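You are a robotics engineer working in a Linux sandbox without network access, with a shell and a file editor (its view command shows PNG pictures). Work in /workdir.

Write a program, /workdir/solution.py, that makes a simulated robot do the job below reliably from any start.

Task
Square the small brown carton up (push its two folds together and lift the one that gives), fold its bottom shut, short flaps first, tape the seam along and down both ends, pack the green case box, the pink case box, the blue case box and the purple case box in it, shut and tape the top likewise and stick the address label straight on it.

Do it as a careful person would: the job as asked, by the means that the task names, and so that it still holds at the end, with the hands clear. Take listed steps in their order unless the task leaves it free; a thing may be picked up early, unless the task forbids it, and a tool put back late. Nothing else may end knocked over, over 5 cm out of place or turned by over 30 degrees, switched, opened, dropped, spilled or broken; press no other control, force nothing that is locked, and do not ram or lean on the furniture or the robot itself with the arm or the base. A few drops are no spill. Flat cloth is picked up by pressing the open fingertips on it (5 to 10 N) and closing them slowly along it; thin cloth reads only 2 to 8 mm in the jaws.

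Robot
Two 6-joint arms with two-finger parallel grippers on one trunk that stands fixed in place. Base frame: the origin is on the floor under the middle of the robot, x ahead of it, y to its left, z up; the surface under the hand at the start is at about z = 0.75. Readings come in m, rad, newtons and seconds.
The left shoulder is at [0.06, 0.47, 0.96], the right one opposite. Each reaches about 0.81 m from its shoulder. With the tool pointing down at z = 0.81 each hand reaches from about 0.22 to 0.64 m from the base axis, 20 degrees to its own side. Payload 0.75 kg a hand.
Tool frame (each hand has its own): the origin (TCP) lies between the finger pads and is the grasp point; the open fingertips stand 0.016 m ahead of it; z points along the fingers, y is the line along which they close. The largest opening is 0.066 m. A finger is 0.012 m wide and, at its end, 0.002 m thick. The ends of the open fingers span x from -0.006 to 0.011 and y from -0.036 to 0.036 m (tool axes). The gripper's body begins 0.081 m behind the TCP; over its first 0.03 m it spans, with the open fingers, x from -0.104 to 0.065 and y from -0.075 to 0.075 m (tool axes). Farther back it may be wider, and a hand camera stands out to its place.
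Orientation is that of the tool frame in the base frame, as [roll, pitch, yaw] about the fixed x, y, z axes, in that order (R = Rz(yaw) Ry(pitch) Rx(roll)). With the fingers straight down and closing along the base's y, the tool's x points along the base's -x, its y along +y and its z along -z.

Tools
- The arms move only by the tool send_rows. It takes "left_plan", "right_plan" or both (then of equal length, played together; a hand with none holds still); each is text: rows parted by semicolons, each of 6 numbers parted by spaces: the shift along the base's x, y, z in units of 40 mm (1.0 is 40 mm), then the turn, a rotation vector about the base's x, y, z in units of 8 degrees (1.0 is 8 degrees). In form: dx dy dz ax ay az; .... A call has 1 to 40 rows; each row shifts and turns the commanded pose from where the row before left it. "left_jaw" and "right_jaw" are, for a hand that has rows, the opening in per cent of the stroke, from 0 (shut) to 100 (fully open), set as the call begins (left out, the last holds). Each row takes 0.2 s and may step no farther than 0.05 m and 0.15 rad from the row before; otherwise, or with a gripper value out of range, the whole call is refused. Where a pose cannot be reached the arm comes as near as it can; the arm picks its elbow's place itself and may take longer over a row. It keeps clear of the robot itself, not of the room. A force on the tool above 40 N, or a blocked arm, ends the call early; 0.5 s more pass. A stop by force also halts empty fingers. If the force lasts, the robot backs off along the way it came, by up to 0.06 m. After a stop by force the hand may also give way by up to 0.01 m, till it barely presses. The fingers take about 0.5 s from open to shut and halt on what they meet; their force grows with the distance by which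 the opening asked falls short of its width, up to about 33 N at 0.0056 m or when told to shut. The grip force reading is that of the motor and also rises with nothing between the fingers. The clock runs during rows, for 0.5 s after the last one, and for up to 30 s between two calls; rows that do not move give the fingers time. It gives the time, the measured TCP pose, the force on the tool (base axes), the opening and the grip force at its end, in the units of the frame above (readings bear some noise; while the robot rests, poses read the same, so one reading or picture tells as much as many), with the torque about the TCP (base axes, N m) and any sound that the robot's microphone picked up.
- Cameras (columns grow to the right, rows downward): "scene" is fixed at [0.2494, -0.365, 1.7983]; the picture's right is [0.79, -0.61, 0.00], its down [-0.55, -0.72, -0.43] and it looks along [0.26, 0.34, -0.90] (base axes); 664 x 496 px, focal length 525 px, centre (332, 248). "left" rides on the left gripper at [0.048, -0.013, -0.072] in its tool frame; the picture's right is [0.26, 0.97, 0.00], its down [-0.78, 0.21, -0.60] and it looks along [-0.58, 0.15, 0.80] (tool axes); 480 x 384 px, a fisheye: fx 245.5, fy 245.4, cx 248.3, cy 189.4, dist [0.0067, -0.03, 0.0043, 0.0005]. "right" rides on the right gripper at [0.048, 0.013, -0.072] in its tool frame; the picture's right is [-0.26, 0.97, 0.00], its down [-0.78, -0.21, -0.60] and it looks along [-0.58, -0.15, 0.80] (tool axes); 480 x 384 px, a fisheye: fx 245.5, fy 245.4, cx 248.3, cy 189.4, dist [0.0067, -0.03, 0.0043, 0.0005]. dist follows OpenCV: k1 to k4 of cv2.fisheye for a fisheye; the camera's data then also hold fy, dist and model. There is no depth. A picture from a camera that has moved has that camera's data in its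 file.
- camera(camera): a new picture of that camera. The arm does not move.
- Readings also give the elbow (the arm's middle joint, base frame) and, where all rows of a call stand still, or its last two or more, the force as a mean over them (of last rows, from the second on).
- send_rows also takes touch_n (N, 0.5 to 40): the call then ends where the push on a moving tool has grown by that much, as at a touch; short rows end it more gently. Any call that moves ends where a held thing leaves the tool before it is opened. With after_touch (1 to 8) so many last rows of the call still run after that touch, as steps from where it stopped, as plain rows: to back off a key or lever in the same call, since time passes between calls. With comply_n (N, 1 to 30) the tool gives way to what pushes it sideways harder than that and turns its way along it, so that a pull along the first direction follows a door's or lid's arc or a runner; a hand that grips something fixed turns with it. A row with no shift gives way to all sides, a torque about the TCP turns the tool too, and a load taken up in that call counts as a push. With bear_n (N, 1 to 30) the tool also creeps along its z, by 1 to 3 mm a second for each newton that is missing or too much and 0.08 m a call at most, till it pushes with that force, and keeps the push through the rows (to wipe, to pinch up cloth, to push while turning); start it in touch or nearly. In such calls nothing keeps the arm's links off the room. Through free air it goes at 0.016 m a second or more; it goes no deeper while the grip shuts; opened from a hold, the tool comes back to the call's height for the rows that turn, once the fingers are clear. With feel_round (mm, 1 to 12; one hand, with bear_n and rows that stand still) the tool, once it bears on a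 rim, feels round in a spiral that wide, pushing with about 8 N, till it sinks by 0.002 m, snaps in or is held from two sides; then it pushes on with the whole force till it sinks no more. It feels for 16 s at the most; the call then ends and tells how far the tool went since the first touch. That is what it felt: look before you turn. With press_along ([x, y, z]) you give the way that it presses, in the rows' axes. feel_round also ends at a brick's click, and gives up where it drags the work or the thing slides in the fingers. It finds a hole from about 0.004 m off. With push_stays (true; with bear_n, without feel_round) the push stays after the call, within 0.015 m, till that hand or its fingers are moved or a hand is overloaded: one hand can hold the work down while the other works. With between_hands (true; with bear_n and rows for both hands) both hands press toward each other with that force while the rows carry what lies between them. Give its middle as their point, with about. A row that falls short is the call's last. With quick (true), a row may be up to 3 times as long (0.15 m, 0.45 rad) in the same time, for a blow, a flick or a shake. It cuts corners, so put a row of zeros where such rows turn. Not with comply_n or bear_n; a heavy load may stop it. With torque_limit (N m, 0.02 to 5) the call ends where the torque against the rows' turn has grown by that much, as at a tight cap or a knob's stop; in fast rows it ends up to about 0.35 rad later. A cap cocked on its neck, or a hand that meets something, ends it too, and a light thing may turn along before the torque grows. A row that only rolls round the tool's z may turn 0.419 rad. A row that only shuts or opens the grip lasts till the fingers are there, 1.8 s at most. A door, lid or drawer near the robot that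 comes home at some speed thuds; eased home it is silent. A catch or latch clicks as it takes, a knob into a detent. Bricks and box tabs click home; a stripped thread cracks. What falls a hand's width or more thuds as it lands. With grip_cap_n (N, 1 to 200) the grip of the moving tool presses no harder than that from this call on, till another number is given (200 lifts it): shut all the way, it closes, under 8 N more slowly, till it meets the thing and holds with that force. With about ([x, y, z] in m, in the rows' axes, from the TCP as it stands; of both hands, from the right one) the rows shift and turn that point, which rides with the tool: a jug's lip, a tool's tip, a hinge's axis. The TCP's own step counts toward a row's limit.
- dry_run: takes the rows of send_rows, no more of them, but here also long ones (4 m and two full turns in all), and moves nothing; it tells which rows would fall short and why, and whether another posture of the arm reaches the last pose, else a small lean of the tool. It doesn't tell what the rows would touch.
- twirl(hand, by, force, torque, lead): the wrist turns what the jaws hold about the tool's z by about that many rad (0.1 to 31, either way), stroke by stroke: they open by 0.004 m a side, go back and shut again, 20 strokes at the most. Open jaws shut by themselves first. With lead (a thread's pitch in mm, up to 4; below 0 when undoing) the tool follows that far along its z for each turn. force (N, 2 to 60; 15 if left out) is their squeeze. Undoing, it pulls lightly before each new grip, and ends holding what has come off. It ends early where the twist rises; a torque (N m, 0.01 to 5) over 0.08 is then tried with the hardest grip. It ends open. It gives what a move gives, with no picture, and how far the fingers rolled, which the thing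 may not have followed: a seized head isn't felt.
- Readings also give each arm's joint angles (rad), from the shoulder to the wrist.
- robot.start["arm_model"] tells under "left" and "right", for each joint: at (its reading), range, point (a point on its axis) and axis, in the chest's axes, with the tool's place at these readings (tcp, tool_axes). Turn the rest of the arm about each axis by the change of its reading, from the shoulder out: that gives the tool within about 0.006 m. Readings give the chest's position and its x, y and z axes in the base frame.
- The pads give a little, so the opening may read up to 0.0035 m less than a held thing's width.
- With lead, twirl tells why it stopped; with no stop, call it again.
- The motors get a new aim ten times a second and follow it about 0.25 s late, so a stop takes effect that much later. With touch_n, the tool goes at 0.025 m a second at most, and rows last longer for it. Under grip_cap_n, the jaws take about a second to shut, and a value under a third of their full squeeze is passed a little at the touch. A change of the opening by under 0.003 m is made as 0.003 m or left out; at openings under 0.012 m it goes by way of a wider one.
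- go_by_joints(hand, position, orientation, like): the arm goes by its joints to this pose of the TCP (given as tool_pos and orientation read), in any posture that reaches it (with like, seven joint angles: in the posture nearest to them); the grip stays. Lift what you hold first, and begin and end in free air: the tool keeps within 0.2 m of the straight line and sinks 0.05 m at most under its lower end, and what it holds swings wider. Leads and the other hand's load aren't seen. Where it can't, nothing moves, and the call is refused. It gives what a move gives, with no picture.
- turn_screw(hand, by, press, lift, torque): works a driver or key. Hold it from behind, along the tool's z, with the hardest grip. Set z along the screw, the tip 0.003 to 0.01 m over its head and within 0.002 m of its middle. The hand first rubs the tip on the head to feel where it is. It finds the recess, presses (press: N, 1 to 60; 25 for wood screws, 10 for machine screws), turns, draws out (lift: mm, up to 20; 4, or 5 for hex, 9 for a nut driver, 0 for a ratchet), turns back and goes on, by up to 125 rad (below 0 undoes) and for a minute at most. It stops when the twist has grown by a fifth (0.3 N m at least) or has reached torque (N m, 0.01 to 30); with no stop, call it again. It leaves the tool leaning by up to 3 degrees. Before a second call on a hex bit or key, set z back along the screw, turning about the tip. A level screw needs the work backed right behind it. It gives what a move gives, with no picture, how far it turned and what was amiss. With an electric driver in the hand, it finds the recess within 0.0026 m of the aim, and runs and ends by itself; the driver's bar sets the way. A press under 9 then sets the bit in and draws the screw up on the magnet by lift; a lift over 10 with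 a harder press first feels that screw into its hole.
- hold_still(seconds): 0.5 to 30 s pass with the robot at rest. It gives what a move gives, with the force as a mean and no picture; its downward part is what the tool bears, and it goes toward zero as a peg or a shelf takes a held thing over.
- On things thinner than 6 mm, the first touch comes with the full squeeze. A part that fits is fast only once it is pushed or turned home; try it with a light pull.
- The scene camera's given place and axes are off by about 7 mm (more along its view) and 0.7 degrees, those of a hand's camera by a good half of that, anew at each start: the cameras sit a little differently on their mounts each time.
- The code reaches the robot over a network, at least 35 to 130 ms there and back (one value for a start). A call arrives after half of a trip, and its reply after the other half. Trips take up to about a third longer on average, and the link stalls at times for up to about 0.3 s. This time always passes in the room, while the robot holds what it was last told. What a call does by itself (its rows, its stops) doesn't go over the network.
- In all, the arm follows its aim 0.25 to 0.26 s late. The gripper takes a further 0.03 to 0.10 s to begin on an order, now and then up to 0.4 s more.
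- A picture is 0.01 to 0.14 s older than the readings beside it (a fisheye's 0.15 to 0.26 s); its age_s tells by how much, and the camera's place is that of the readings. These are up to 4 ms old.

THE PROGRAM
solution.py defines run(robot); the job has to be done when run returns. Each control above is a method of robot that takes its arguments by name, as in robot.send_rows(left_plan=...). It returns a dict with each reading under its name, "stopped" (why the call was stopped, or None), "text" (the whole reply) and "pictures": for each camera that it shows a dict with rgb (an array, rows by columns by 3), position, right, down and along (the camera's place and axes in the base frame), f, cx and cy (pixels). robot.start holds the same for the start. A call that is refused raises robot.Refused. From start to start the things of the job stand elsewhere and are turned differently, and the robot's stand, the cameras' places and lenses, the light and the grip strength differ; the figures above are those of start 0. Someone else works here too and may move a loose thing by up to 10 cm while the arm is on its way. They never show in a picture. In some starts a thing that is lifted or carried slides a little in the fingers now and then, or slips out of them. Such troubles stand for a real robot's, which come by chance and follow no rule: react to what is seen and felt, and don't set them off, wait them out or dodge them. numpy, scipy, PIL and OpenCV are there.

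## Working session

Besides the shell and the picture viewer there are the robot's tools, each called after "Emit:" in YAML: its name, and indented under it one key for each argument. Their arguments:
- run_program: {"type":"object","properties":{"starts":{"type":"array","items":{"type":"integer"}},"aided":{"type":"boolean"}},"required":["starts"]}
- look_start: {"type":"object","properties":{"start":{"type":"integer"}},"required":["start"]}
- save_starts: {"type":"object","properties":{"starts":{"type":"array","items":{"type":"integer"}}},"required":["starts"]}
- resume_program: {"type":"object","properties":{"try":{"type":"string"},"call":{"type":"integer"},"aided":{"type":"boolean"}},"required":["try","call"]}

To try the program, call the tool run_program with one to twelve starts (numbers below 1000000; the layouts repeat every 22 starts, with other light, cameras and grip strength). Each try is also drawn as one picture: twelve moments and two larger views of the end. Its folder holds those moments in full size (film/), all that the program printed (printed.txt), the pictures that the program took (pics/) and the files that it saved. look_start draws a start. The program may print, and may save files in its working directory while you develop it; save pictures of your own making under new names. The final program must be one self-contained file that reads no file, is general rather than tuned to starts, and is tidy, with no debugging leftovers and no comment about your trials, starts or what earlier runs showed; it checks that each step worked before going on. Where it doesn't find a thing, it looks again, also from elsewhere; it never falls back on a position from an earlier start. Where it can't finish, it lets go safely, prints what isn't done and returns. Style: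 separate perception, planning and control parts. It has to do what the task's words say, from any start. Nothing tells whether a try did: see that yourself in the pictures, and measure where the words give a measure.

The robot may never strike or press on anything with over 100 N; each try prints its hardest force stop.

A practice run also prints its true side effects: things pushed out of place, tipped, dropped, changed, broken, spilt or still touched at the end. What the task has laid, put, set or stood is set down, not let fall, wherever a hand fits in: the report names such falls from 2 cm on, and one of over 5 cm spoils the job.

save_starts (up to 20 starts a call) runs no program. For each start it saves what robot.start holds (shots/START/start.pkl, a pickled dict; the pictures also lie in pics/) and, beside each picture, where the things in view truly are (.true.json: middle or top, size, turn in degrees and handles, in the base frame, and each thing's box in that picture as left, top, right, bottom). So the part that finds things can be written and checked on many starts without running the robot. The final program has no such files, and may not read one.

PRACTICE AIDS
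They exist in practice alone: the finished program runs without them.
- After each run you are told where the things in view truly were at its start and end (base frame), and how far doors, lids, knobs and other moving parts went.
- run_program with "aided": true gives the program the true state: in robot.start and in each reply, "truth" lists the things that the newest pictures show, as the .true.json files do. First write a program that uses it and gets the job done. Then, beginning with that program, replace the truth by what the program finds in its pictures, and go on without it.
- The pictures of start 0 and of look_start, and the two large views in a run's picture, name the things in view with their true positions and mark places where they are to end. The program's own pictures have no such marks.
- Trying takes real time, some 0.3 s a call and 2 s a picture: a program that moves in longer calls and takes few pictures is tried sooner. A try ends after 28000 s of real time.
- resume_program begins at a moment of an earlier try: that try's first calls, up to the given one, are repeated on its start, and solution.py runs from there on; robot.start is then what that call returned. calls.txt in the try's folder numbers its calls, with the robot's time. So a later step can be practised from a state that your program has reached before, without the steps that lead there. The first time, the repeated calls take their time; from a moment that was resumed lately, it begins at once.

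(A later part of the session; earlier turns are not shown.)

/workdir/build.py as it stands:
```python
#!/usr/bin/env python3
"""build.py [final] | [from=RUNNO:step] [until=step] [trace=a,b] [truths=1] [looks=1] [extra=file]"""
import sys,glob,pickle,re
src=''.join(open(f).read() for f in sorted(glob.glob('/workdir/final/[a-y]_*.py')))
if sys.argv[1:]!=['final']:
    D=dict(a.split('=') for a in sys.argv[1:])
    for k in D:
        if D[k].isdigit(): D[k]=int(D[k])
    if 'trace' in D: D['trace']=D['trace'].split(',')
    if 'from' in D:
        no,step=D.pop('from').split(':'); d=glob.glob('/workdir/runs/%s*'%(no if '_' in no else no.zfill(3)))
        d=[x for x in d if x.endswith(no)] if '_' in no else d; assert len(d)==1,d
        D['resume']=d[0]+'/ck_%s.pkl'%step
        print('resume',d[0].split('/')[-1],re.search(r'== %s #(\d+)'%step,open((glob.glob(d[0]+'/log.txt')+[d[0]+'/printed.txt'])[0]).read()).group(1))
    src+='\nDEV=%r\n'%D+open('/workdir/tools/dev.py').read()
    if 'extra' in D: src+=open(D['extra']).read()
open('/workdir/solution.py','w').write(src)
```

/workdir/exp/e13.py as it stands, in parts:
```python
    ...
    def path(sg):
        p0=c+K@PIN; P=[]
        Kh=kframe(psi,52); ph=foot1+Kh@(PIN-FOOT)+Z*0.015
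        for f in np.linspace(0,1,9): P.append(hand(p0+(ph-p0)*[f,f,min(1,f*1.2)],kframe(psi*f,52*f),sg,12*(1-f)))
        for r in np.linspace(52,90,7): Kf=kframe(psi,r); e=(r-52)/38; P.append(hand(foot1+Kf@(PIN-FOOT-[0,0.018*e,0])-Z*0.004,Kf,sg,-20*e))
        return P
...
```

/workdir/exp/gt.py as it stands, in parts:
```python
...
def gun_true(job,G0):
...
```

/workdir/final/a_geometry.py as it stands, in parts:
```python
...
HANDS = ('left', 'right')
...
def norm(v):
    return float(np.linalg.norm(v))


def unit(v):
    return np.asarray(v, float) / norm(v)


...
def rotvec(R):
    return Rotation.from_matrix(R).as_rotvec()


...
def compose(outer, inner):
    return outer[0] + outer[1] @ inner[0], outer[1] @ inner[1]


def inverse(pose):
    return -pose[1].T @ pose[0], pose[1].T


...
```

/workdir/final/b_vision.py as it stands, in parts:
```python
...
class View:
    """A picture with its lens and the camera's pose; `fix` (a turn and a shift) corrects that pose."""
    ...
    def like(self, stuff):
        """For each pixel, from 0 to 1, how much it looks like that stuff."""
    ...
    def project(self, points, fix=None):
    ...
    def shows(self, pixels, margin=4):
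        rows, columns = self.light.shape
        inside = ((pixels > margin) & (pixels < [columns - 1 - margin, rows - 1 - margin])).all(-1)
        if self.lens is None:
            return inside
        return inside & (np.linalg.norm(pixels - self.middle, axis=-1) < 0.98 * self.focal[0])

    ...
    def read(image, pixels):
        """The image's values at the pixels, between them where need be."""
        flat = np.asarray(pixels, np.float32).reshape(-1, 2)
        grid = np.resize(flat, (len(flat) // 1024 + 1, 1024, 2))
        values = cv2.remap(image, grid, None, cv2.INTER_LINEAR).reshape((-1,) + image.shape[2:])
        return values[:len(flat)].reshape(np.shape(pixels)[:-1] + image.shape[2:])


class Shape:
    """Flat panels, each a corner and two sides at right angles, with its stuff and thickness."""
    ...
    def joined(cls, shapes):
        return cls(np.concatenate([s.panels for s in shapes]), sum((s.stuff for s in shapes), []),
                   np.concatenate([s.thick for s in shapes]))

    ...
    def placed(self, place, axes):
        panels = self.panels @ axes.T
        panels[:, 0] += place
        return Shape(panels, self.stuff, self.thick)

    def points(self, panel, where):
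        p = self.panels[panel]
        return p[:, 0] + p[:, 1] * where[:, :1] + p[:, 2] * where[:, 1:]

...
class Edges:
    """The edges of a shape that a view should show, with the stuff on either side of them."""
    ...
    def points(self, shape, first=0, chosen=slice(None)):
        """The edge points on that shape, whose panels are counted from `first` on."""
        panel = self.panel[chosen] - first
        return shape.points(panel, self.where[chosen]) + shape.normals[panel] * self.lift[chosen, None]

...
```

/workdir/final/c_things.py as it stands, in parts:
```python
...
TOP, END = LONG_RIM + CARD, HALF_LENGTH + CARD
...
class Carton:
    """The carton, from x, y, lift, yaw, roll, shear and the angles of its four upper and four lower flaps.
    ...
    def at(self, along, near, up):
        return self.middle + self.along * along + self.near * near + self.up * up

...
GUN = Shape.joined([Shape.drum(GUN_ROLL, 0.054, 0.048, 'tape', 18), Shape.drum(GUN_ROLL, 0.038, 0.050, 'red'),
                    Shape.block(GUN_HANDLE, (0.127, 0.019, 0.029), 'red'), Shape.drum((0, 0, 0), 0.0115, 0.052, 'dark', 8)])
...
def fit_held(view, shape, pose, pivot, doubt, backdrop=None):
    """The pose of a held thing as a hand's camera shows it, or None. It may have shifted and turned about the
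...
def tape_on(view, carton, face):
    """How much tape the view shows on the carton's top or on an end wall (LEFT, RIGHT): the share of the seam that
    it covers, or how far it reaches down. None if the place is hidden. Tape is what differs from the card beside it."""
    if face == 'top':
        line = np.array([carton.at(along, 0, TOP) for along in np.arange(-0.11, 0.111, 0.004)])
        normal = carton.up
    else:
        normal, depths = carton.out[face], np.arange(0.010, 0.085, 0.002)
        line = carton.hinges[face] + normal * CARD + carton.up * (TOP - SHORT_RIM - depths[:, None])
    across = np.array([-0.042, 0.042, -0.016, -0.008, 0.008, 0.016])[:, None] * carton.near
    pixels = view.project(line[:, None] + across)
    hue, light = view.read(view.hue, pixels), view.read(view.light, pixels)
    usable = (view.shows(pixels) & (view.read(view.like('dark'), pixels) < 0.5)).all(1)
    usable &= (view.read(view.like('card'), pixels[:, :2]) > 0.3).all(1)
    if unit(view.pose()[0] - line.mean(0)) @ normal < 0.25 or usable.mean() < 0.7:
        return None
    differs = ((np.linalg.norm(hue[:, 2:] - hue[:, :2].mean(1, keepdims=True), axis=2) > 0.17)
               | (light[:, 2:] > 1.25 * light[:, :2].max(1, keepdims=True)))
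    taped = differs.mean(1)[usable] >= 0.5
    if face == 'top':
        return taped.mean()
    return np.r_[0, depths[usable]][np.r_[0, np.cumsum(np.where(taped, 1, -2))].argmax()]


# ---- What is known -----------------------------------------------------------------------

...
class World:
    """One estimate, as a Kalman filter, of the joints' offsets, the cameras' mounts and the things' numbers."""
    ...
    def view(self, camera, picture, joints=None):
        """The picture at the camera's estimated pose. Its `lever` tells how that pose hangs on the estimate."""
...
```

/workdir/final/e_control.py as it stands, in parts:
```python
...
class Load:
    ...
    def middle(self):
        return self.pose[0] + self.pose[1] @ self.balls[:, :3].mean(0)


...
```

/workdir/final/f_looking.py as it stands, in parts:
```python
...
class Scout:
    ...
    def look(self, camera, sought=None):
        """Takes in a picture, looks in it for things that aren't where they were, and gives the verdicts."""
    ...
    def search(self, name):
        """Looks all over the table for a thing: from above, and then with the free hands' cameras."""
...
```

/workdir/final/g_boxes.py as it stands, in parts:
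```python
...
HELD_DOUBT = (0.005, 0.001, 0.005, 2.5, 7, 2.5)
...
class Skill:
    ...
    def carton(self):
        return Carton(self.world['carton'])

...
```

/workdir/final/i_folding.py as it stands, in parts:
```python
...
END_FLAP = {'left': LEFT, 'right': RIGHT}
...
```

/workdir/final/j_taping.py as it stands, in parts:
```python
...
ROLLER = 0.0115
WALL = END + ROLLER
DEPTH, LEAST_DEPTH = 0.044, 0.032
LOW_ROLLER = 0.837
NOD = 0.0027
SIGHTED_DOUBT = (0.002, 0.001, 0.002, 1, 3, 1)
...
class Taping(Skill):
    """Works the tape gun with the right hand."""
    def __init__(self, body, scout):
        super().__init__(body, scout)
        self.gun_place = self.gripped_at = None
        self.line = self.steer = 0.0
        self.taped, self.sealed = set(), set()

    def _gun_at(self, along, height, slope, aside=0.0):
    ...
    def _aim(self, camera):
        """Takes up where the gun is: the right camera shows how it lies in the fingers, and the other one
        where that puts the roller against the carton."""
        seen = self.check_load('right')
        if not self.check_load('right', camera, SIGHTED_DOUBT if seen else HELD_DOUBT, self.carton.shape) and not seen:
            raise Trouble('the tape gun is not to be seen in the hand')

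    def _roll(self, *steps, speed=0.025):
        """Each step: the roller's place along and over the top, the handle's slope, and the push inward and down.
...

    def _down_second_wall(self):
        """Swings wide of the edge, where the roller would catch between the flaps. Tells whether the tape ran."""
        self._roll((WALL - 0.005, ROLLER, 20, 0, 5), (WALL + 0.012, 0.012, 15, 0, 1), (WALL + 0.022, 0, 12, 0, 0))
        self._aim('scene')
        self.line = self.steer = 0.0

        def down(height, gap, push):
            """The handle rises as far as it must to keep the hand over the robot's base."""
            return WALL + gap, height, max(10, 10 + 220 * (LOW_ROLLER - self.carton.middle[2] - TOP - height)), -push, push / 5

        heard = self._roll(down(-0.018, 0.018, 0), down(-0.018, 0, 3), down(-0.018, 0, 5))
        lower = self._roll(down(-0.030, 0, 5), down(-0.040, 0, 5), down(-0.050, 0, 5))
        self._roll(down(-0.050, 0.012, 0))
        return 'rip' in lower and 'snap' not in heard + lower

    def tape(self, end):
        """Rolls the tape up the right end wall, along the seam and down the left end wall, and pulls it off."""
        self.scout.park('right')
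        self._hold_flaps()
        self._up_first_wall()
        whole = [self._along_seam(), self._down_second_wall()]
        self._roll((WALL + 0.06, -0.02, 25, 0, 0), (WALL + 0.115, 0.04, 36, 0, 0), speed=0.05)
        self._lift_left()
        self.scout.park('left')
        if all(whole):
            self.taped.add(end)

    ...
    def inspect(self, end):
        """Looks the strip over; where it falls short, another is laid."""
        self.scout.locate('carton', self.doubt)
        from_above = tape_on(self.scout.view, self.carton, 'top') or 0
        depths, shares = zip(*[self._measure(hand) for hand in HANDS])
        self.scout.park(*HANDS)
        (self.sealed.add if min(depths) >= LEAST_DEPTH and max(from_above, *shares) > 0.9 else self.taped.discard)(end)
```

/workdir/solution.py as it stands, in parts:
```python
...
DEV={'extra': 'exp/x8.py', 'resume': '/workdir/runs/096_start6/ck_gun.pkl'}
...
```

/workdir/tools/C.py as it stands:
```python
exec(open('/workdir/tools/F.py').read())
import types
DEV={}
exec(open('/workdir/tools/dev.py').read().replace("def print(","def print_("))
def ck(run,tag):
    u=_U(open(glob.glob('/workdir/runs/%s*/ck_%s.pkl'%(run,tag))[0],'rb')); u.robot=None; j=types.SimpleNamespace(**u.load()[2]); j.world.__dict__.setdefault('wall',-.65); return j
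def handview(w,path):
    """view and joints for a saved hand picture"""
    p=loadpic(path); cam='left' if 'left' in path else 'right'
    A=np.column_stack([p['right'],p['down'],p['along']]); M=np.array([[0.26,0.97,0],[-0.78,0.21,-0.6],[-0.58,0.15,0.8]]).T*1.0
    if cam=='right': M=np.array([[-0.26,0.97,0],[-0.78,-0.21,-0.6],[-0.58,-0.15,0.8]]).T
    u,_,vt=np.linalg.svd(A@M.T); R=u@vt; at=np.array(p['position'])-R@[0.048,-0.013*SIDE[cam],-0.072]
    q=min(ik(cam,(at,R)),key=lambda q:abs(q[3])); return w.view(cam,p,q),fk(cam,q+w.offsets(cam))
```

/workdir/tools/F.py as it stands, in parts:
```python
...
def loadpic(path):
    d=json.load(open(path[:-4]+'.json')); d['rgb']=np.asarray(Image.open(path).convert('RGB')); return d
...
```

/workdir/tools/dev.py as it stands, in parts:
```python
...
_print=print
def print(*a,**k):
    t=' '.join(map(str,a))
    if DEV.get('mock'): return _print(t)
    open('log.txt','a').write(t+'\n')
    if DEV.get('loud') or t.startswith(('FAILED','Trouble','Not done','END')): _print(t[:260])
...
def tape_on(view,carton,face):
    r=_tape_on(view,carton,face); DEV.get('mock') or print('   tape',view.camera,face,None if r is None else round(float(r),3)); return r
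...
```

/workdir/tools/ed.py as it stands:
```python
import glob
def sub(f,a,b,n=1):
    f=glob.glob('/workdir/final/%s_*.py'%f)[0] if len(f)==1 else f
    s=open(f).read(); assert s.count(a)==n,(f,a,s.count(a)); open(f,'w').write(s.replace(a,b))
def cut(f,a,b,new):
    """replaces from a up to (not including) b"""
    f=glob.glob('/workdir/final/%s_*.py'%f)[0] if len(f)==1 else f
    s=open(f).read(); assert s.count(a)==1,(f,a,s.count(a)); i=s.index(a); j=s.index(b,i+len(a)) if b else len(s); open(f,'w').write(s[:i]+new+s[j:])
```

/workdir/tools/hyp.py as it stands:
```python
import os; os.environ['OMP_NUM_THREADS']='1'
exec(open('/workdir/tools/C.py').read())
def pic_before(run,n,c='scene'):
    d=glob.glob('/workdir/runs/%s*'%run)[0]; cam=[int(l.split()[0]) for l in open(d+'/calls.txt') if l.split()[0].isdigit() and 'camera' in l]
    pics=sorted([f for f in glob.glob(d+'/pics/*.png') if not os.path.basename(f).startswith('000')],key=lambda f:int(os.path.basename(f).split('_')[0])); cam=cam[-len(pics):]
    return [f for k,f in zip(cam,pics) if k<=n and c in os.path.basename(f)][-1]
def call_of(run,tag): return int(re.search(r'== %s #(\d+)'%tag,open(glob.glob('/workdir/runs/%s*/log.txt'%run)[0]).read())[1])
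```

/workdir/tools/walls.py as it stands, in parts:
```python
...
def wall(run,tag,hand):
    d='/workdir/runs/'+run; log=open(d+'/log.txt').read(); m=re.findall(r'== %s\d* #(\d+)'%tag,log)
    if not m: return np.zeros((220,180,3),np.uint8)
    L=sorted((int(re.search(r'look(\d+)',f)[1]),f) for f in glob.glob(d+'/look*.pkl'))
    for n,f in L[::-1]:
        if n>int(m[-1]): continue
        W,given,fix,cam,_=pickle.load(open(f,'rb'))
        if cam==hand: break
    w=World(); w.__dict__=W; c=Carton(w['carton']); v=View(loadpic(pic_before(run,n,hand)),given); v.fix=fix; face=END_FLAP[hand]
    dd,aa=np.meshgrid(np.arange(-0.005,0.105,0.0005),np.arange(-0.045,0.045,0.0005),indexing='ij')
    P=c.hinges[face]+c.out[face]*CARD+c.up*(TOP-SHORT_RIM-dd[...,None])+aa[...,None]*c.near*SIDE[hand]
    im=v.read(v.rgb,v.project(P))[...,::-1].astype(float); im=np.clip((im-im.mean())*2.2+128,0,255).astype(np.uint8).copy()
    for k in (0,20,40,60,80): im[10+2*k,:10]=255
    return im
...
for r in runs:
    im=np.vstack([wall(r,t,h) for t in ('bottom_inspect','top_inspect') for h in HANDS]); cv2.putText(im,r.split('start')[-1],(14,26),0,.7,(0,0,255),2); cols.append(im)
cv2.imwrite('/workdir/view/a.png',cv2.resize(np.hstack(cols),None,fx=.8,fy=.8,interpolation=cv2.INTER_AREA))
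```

View /workdir/view/a.png

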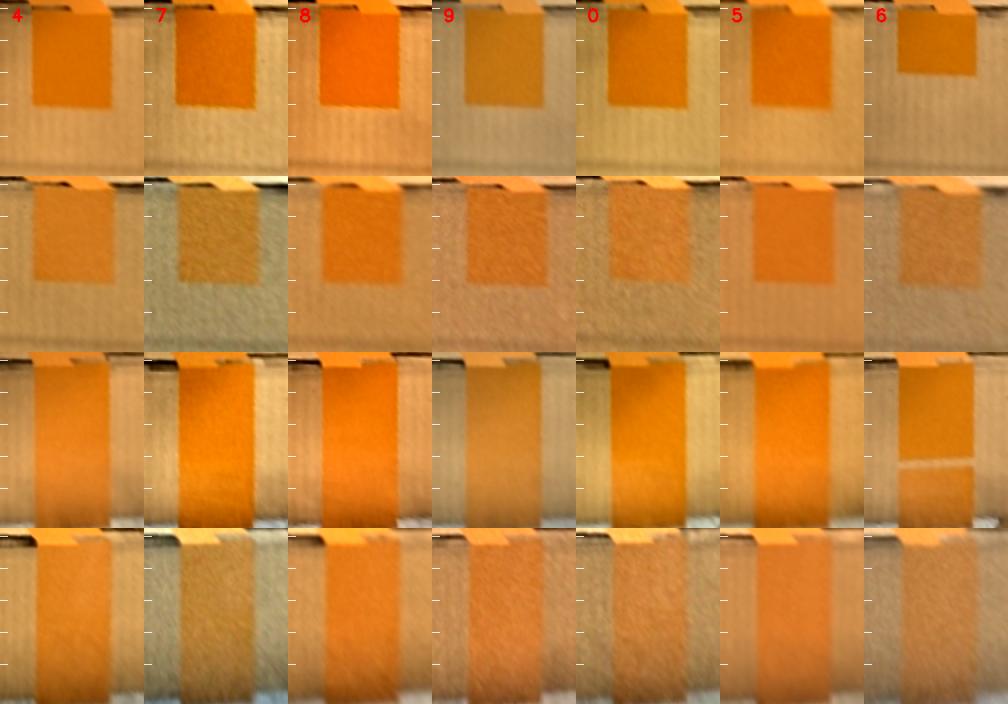

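```bash
cd /workdir; cat > exp/x9.py <<'E'
exec(open('/workdir/exp/gt.py').read().split('_JOB=[None]')[0])
def dev_setup(job):
    DEV['heard']=0
    def second(self):
        self._roll((WALL - 0.005, ROLLER, 20, 0, 5), (WALL + 0.012, 0.012, 15, 0, 1), (WALL + 0.022, 0, 12, 0, 0))
        self._aim('scene'); arm=self.arms['right']
        for h,lines in ((-0.018,(-.016,-.012,-.009,-.006,-.003,0)),(-0.047,(.022,.018,.015,.012,.009,.006,.003,0))):
            for self.line in lines:
                self.steer=0.0
                self._roll((WALL+0.014,h,10,0,0),(WALL+0.010,h,10,0,0)); s=self._roll((WALL,h,10,-3,.6),(WALL,h,10,-5,1),(WALL,h-.004,10,-5,1))
                e=(compose(arm.pose,arm.load.pose)[0]-self.carton.at(0,0,TOP))*1e3
                g=[t for t in self.body.robot.fresh if 'gun' in t['name']]
                t=gun_true(job,compose(arm.wanted,arm.load.pose)[1]).split(' fl')[0]; g=[t for t in self.body.robot.fresh if 'gun' in t['name']][0]
                _print(self.line,'kin %.0f %.0f %.0f'%(e@self.carton.along,e@self.carton.near,e[2]),t,g['yaw'],g['tilt'],s)
                self._roll((WALL+0.012,h,10,0,0))
                if 'rip' in s: break
        raise _End
    Taping._down_second_wall=second
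E
./build.py from=096_start6:gun extra=exp/x9.py
```

```text
resume 096_start6 293
```

Emit:
resume_program:
  try: "096_start6"
  call: 293
  aided: true

```text
start 6: the program ran to its end; ended at 688 s after 117 calls; force stops 0; side effects: order carton back bottom is still touched; order gun is still touched; picture: runs/099_start6/film.png
truly, at the start (base frame, m): green case box middle [0.347, 0.157, 0.769], turned 0.0 degrees; small brown carton inside top [0.435, -0.035, 0.838], turned -90.0 degrees; pink case box middle [0.393, 0.293, 0.769], turned 163.0 degrees; blue case box middle [0.502, 0.21, 0.769], turned -87.0 degrees; purple case box middle [0.699, -0.167, 0.769], turned 71.0 degrees; address label middle [0.625, 0.21, 0.825], turned -90.0 degrees; small brown carton left bottom flap middle [0.39, 0.0, 0.759], turned to 0.0 degrees (shut 90.0, open 0.0); small brown carton front bottom flap middle [0.386, -0.035, 0.752], turned to 0.0 degrees (shut 90.0, open 0.0); small brown carton left wall middle [0.48, 0.0, 0.759], turned to 2.0 degrees (shut 90.0, open 0.0); small brown carton back bottom flap middle [0.386, -0.205, 0.762], turned to 0.0 degrees (shut 90.0, open 0.0); small brown carton back wall middle [0.48, -0.205, 0.762], turned to 178.0 degrees (shut 90.0, open 0.0); small brown carton left top flap middle [0.57, 0.0, 0.759], turned to 0.0 degrees (shut 90.0, open 0.0); small brown carton front top flap middle [0.574, -0.035, 0.752], turned to 0.0 degrees (shut 90.0, open 0.0); small brown carton back top flap middle [0.574, -0.205, 0.762], turned to 0.0 degrees (shut 90.0, open 0.0); label feeder middle [0.651, 0.21, 0.787], turned -90.0 degrees
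truly, at the end (base frame, m): small brown carton middle [0.375, -0.229, 0.886], turned -35.0 degrees; green case box middle [0.542, 0.556, 0.769], turned 10.0 degrees; small brown carton inside top [0.424, -0.157, 0.931], turned -35.0 degrees; pink case box middle [0.399, 0.44, 0.769], turned 175.0 degrees; blue case box middle [0.537, 0.435, 0.769], turned -4.0 degrees; purple case box middle [0.397, 0.558, 0.769], turned -166.0 degrees; address label middle [0.625, 0.21, 0.825], turned -90.0 degrees; small brown carton back bottom flap middle [0.455, -0.125, 0.937], turned to 90.3 degrees (shut 90.0, open 0.0); small brown carton back wall middle [0.479, -0.09, 0.886], turned to 92.3 degrees (shut 90.0, open 0.0); red tape gun middle [0.198, 0.001, 0.962], turned -35.0 degrees; small brown carton right bottom flap middle [0.493, -0.203, 0.933], turned to 90.0 degrees (shut 90.0, open 0.0); small brown carton left bottom flap middle [0.362, -0.115, 0.933], turned to 90.0 degrees (shut 90.0, open 0.0); small brown carton front bottom flap middle [0.4, -0.193, 0.937], turned to 90.1 degrees (shut 90.0, open 0.0); small brown carton left wall middle [0.327, -0.089, 0.886], turned to 87.7 degrees (shut 90.0, open 0.0); small brown carton right wall middle [0.527, -0.229, 0.886], turned to 87.7 degrees (shut 90.0, open 0.0); small brown carton back top flap middle [0.479, -0.09, 0.793], turned to 0.4 degrees (shut 90.0, open 0.0)
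truly, parts that move: small brown carton left bottom flap turns from 90 (shut) to 0 (open) degrees: 0 at the start, 0 to 90 on the way, 90 at the end; small brown carton front bottom flap turns from 90 (shut) to 0 (open) degrees: 0 at the start, 0 to 90.3 on the way, 90.1 at the end; small brown carton left wall turns from 90 (shut) to 0 (open) degrees: 2 at the start, 2 to 87.8 on the way, 87.7 at the end; small brown carton back bottom flap turns from 90 (shut) to 0 (open) degrees: 0 at the start, 0 to 90.3 on the way, 90.3 at the end; small brown carton back wall turns from 90 (shut) to 0 (open) degrees: 178 at the start, 92.3 to 178 on the way, 92.3 at the end; small brown carton left top flap turns from 90 (shut) to 0 (open) degrees: 0 at the start, 0 to 0 on the way, 0 at the end; small brown carton front top flap turns from 90 (shut) to 0 (open) degrees: 0 at the start, -0.2 to 0.3 on the way, 0.3 at the end; small brown carton back top flap turns from 90 (shut) to 0 (open) degrees: 0 at the start, 0 to 0.4 on the way, 0.4 at the end
-0.016 kin 132 -17 -26 a136 n-15 h-33 al11 roll1 |C 427 -159 y54 -35.0 89 
-0.012 kin 132 -12 -27 a137 n-9 h-32 al10 roll1 |C 427 -159 y54 -35.0 89 rip
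0.022 kin 133 23 -57 a137 n25 h-63 al11 roll1 |C 428 -159 y54 -35.0 89 
0.018 kin 133 18 -55 a137 n20 h-61 al11 roll1 |C 428 -159 y54 -34.0 89 
0.015 kin 133 15 -55 a138 n19 h-63 al12 roll1 |C 428 -159 y54 -35.0 89 
0.012 kin 133 12 -56 a137 n14 h-62 al11 roll0 |C 428 -159 y54 -35.0 90 
0.009 kin 132 9 -55 a137 n12 h-62 al11 roll1 |C 428 -159 y54 -35.0 89 
0.006 kin 132 6 -54 a136 n8 h-59 al10 roll1 |C 428 -159 y54 -35.0 89 
0.003 kin 132 3 -54 a137 n5 h-61 al11 roll1 |C 428 -159 y54 -35.0 89 
0 kin 131 -1 -56 a136 n1 h-63 al11 roll1 |C 428 -159 y54 -35.0 89
```

```bash
cd /workdir && ls runs/096_start6/pics | sed -n '1,6p'; ls runs/096_start6 | grep -v "^look\|^ck_"; cat > /tmp/t_aim.py <<'E'
exec(open('/workdir/tools/hyp.py').read())
def cams(run): return [int(l.split()[0]) for l in open(glob.glob('/workdir/runs/%s/calls.txt'%run)[0]) if l.split()[0].isdigit() and 'camera' in l]
def draw(v,shapes,size):
    img=np.ascontiguousarray(v.rgb[...,::-1]); sh=Shape.joined(shapes); e=Edges(v,sh,v.fix); P=v.project(e.points(sh))
    return img,P
ims=[]
for run,tag,n0,n1 in (('096_start6','gun',293,349),('096_start6','gun2',709,766),('096_start0','gun2',837,900),('096_start0','gun2',779,837)):
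    j=ck(run,tag); load=j.body.arms['right'].load; d='/workdir/runs/'+run
    L=max(k for k in (int(re.search(r'look(\d+)',f)[1]) for f in glob.glob(d+'/look*.pkl')) if k<n1-3)
    w=World(); w.__dict__=pickle.load(open(d+'/look%03d.pkl'%L,'rb'))[0]; c=Carton(w['carton']); p0=load.pose
    for n in [k for k in cams(run) if L<k<n1-3]:
        f=pic_before(run,n,'.png'); cam=os.path.basename(f).split('_')[1][:-4]
        if cam=='scene': v=w.view('scene',loadpic(f))
        else:
            v,pose=handview(w,f)
            if cam=='right': tool=pose
        before=load.pose
        r=fit_held(v,load.shape,compose(tool,load.pose),inverse(load.pose)[0],HELD_DOUBT if cam=='right' else SIGHTED_DOUBT,None if cam=='right' else c.shape)
        if r is not None: load.pose=compose(inverse(tool),r)
        e=compose(inverse(p0),load.pose); print(run[-1],n,cam,r is not None,np.round(e[0]*1e3),np.round(np.degrees(rotvec(e[1])),1))
        if n>n1-25:
            g=GUN.placed(*compose(tool,load.pose)); img,P=draw(v,[g]+[c.shape]*(cam!='right'),0)
            if cam=='scene':
                m=v.project(compose(compose(tool,load.pose),(np.array([-.08,.03,0]),np.eye(3)))[0]); img=cv2.resize(cv2.getRectSubPix(img,(200,160),tuple(m)),(480,384),interpolation=cv2.INTER_CUBIC); P=(P-m)*2.4+[239.5,191.5]
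            for p in P: cv2.circle(img,tuple(np.round(p*8).astype(int)),8,(0,255,0),-1,cv2.LINE_AA,3)
            ims.append(img)
cv2.imwrite('/workdir/view/a.png',np.vstack([np.hstack(ims[0::2]),np.hstack(ims[1::2])]))
E
python3 /tmp/t_aim.py
```

```text
000_left.json
000_left.png
000_right.json
000_right.png
000_scene.json
000_scene.png
calls.txt
film
film.png
log.txt
pics
printed.txt
solution.py
6 302 right True [ 1. -2. -2.] [ 0.8 -0.2 -0.5]
6 304 left True [-2. -2. -3.] [ 0.9 -0.3 -0.4]
6 333 right True [ 1. -6.  1.] [ 1.4 -1.1 -1.3]
6 335 scene True [-4. -7. 10.] [ 1.2 -3.2 -1.6]
6 718 right True [ 3.  2. -6.] [-0.   1.7  0.8]
6 720 left True [0. 2. 0.] [ 0.2 -0.5  0.9]
6 750 right True [  4.  -2. -12.] [ 0.2  3.6 -0.3]
6 752 scene True [ 2. -1. -1.] [-0.5  0.1 -0.2]
0 850 right True [  2.  -2. -10.] [ 0.6  2.2 -0.6]
0 852 left True [  0.  -2. -18.] [ 0.6  3.6 -0.5]
0 884 right True [  1.  -2. -21.] [ 0.2  5.8 -0.5]
0 886 scene True [  5.  -1. -18.] [ 0.1  4.6 -0.1]
0 788 right True [ 1.  1. -8.] [0.2 1.7 0.4]
0 790 left True [ -0.   1. -12.] [0.3 1.9 0.5]
0 821 right True [  1.  -2. -11.] [ 1.1  2.7 -0.4]
0 823 scene True [ 4. -0. -9.] [0.6 1.8 0. ]
```

View /workdir/view/a.png

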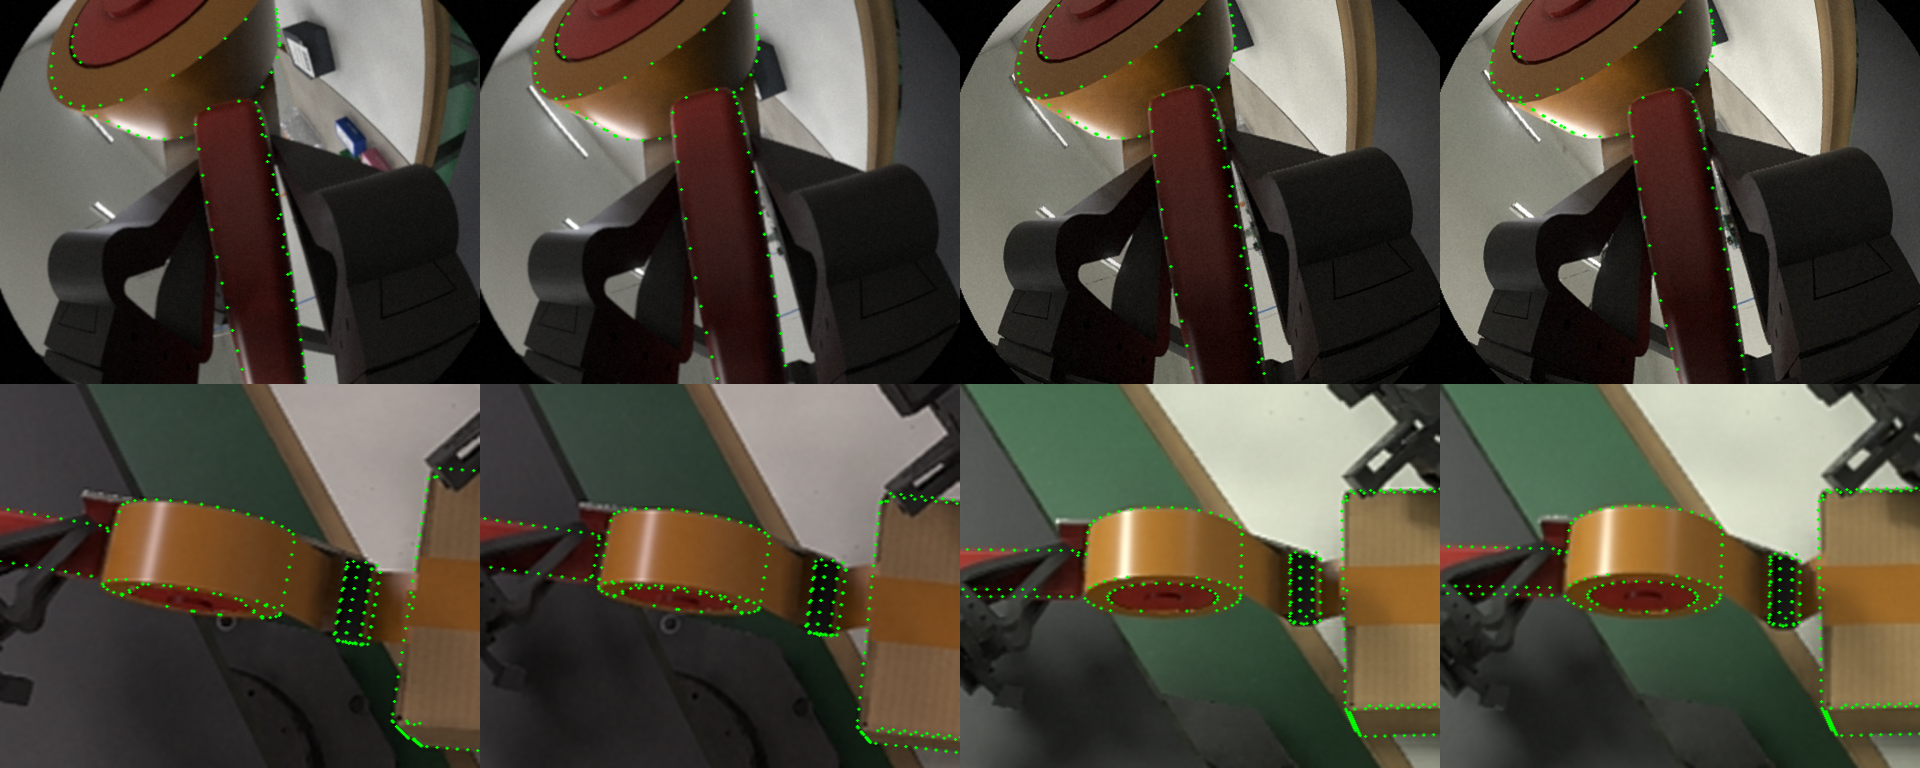

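```bash
cd /workdir && awk '/== bottom_tape #/,/== bottom_tape2/' runs/096_start6/log.txt | grep "heard" | awk '{printf "%s%s ",$1,substr($3,1,1)}'; sed -n '392,406p' runs/096_start6/calls.txt | awk '{printf "%s:%s ",$1,substr($4,1,1)}'; echo; cat > /tmp/e4.py <<'E'
import sys; sys.path.insert(0,'tools')
from ed import *
cut('j','    def _down_second_wall(self):','    def tape(self, end):','''    def _down_second_wall(self):
        """Swings wide of the edge, where the roller would catch between the flaps, and rolls down the wall. Where the
        tape is not heard to run all the way down, aims anew and rolls again. Tells whether it ran at all."""
        def down(height, gap, push):
            """The handle rises as far as it must to keep the hand over the robot's base."""
            return WALL + gap, height, max(10, 10 + 220 * (LOW_ROLLER - self.carton.middle[2] - TOP - height)), -push, push / 5

        self._roll((WALL - 0.005, ROLLER, 20, 0, 5), (WALL + 0.012, 0.012, 15, 0, 1), (WALL + 0.022, 0, 12, 0, 0))
        heard = ''
        for line in (0, 0, 0.006, -0.006):
            heard += self._roll(down(-0.014, 0.022, 0))
            self._aim('scene')
            self.line, self.steer = line, 0.0
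            heard += self._roll(down(-0.020, 0.016, 0), down(-0.020, 0.008, 0), down(-0.020, 0, 3), down(-0.020, 0, 5), down(-0.030, 0, 5))
            lower = self._roll(down(-0.040, 0, 5), down(-0.050, 0, 5))
            if 'rip' not in lower:
                lower += self._roll(down(-0.057, 0, 5))
            lower += self._roll(down(-0.050, 0.012, 0))
            heard += lower
            if 'rip' in lower or 'snap' in heard:
                break
        return 'rip' in heard and 'snap' not in heard

''')
cut('c',"    across = np.array([-0.042, 0.042, -0.016",'# ---- What is known','''    across = np.array([-0.044, -0.036, 0.036, 0.044, *np.linspace(-0.017, 0.017, 8)])[:, None] * carton.near
    pixels = view.project(line[:, None] + across)
    usable = (view.shows(pixels) & (view.read(view.like('dark'), pixels) < 0.5)).all(1)
    usable &= view.read(view.like('card'), pixels[:, :4]).mean(1) > 0.4
    if unit(view.pose()[0] - line.mean(0)) @ normal < 0.25 or usable.mean() < 0.7:
        return None
    hue, light = view.read(view.hue, pixels[usable]), view.read(view.light, pixels[usable])
    contrast = (np.linalg.norm(hue[:, 4:].mean(1) - hue[:, :4].mean(1), axis=1)
                + np.maximum(0, np.log(light[:, 4:].mean(1) / light[:, :4].max(1))))
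    if face == 'top':
        return (contrast > 0.15).mean()
    bare = contrast < max(0.13, 0.45 * np.median(contrast[:8]))
    return np.r_[0, depths[usable]][np.r_[bare[:-1] & bare[1:], bare[-1], True].argmax()]


''')
sub('j','DEPTH, LEAST_DEPTH = 0.044, 0.032','DEPTH = 0.044\nLEAST_DEPTHS = (0.052, 0.052, 0.032)')
sub('j','''        (self.sealed.add if min(depths) >= LEAST_DEPTH and max(from_above, *shares) > 0.9 else self.taped.discard)(end)
''','''        if min(depths) >= LEAST_DEPTHS[min(self.rejected[end], 2)] and max(from_above, *shares) > 0.9:
            self.sealed.add(end)
        else:
            self.taped.discard(end)
            self.rejected[end] += 1
''')
sub('j',"        self.taped, self.sealed = set(), set()\n","        self.taped, self.sealed, self.rejected = set(), set(), collections.Counter()\n")
sub('j','"""Looks the strip over; where it falls short, another is laid."""','"""Looks the strip over; where it falls short, another is laid. After two such, shorter ends will do."""')
E
python3 /tmp/e4.py; cat > /tmp/t_tape.py <<'E'
exec(open('/workdir/tools/hyp.py').read().replace("exec(open('/workdir/tools/C.py').read())","exec(open('/workdir/tools/C.py').read()); tape_on=_tape_on"))
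for run in '094_start4 094_start7 094_start8 094_start9 096_start0 096_start5 096_start6'.split():
    d='/workdir/runs/'+run; log=open(d+'/log.txt').read(); L=sorted((int(re.search(r'look(\d+)',f)[1]),f) for f in glob.glob(d+'/look*.pkl')); o=[]
    for tag in ('bottom_inspect','top_inspect','slide_to_(?:top_gun|top_tape)'):
        m=int(re.findall(r'== %s\d* #(\d+)'%tag,log)[-1])
        for hand in ('scene',)+HANDS:
            for n,f in L[::-1]:
                if n>m: continue
                W,given,fix,cam,_=pickle.load(open(f,'rb'))
                if cam==hand: break
            w=World(); w.__dict__=W; c=Carton(w['carton']); v=View(loadpic(pic_before(run,n,hand)),given,w.whites[hand]); v.fix=fix
            r=[tape_on(v,c,f) for f in ([END_FLAP[hand]] if hand in HANDS else [])+['top']]
            o.append('/'.join('-' if x is None else '%.0f'%(x*(100 if k==len(r)-1 else 1e3)) for k,x in enumerate(r)))
        o.append('|')
    print(run,*o)
E
python3 /tmp/t_tape.py
```

```text
#368r #370r #373r #375r #376r #377r #386r #387r #388r #389r #400r #405s 392:s 393:s 394:c 395:s 396:c 397:s 398:s 399:s 400:s 401:s 402:s 403:s 404:s 405:s 406:s 
094_start4 100 60/100 60/- | 100 84/100 84/- | 9 0/- -/0 |
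094_start7 100 60/100 60/- | 100 84/100 84/- | - 0/- -/0 |
094_start8 100 60/100 60/- | 100 84/100 84/- | 19 0/- -/0 |
094_start9 100 60/100 62/- | 100 84/100 84/- | - 0/- -/0 |
096_start0 100 60/100 60/- | 100 84/100 84/- | - 0/- -/0 |
096_start5 100 60/- 60/- | 100 84/100 84/- | - 0/- -/0 |
096_start6 100 40/100 62/- | 100 60/100 84/- | - 0/- -/0 |
```

```bash
cd /workdir && wc -l final/*.py && cat build.py && ls runs | tail -20
```

```text
   164 final/a_geometry.py
   364 final/b_vision.py
   376 final/c_things.py
   203 final/d_planning.py
   261 final/e_control.py
   128 final/f_looking.py
   327 final/g_boxes.py
   252 final/h_erecting.py
   125 final/i_folding.py
   234 final/j_taping.py
   118 final/k_label.py
   126 final/y_job.py
  2678 total
#!/usr/bin/env python3
"""build.py [final] | [from=RUNNO:step] [until=step] [trace=a,b] [truths=1] [looks=1] [extra=file]"""
import sys,glob,pickle,re
src=''.join(open(f).read() for f in sorted(glob.glob('/workdir/final/[a-y]_*.py')))
if sys.argv[1:]!=['final']:
    D=dict(a.split('=') for a in sys.argv[1:])
    for k in D:
        if D[k].isdigit(): D[k]=int(D[k])
    if 'trace' in D: D['trace']=D['trace'].split(',')
    if 'from' in D:
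        no,step=D.pop('from').split(':'); d=glob.glob('/workdir/runs/%s*'%(no if '_' in no else no.zfill(3)))
        d=[x for x in d if x.endswith(no)] if '_' in no else d; assert len(d)==1,d
        D['resume']=d[0]+'/ck_%s.pkl'%step
        print('resume',d[0].split('/')[-1],re.search(r'== %s #(\d+)'%step,open((glob.glob(d[0]+'/log.txt')+[d[0]+'/printed.txt'])[0]).read()).group(1))
    src+='\nDEV=%r\n'%D+open('/workdir/tools/dev.py').read()
    if 'extra' in D: src+=open(D['extra']).read()
open('/workdir/solution.py','w').write(src)
088_start0
089_start2
090_start2
091_start2
092_start2
093_start2
094_start4
094_start5
094_start6
094_start7
094_start8
094_start9
095_start6
096_start0
096_start3
096_start5
096_start6
097_start6
098_start6
099_start6
```

```bash
cd /workdir && time python3 tools/mock2.py 0-3 2>&1 | tail -20
```

```text
120 120 121 84  0 (21s)  long_flaps:2188 r reach -2.4; long_flaps:2190 r reach 2.6; take:2478 l feeder -1.8; take:2481 l feeder -20.0
 1 (26s)  pack:1808 l reach 14.1
real	0m49.571s
user	1m30.115s
sys	0m0.219s
```

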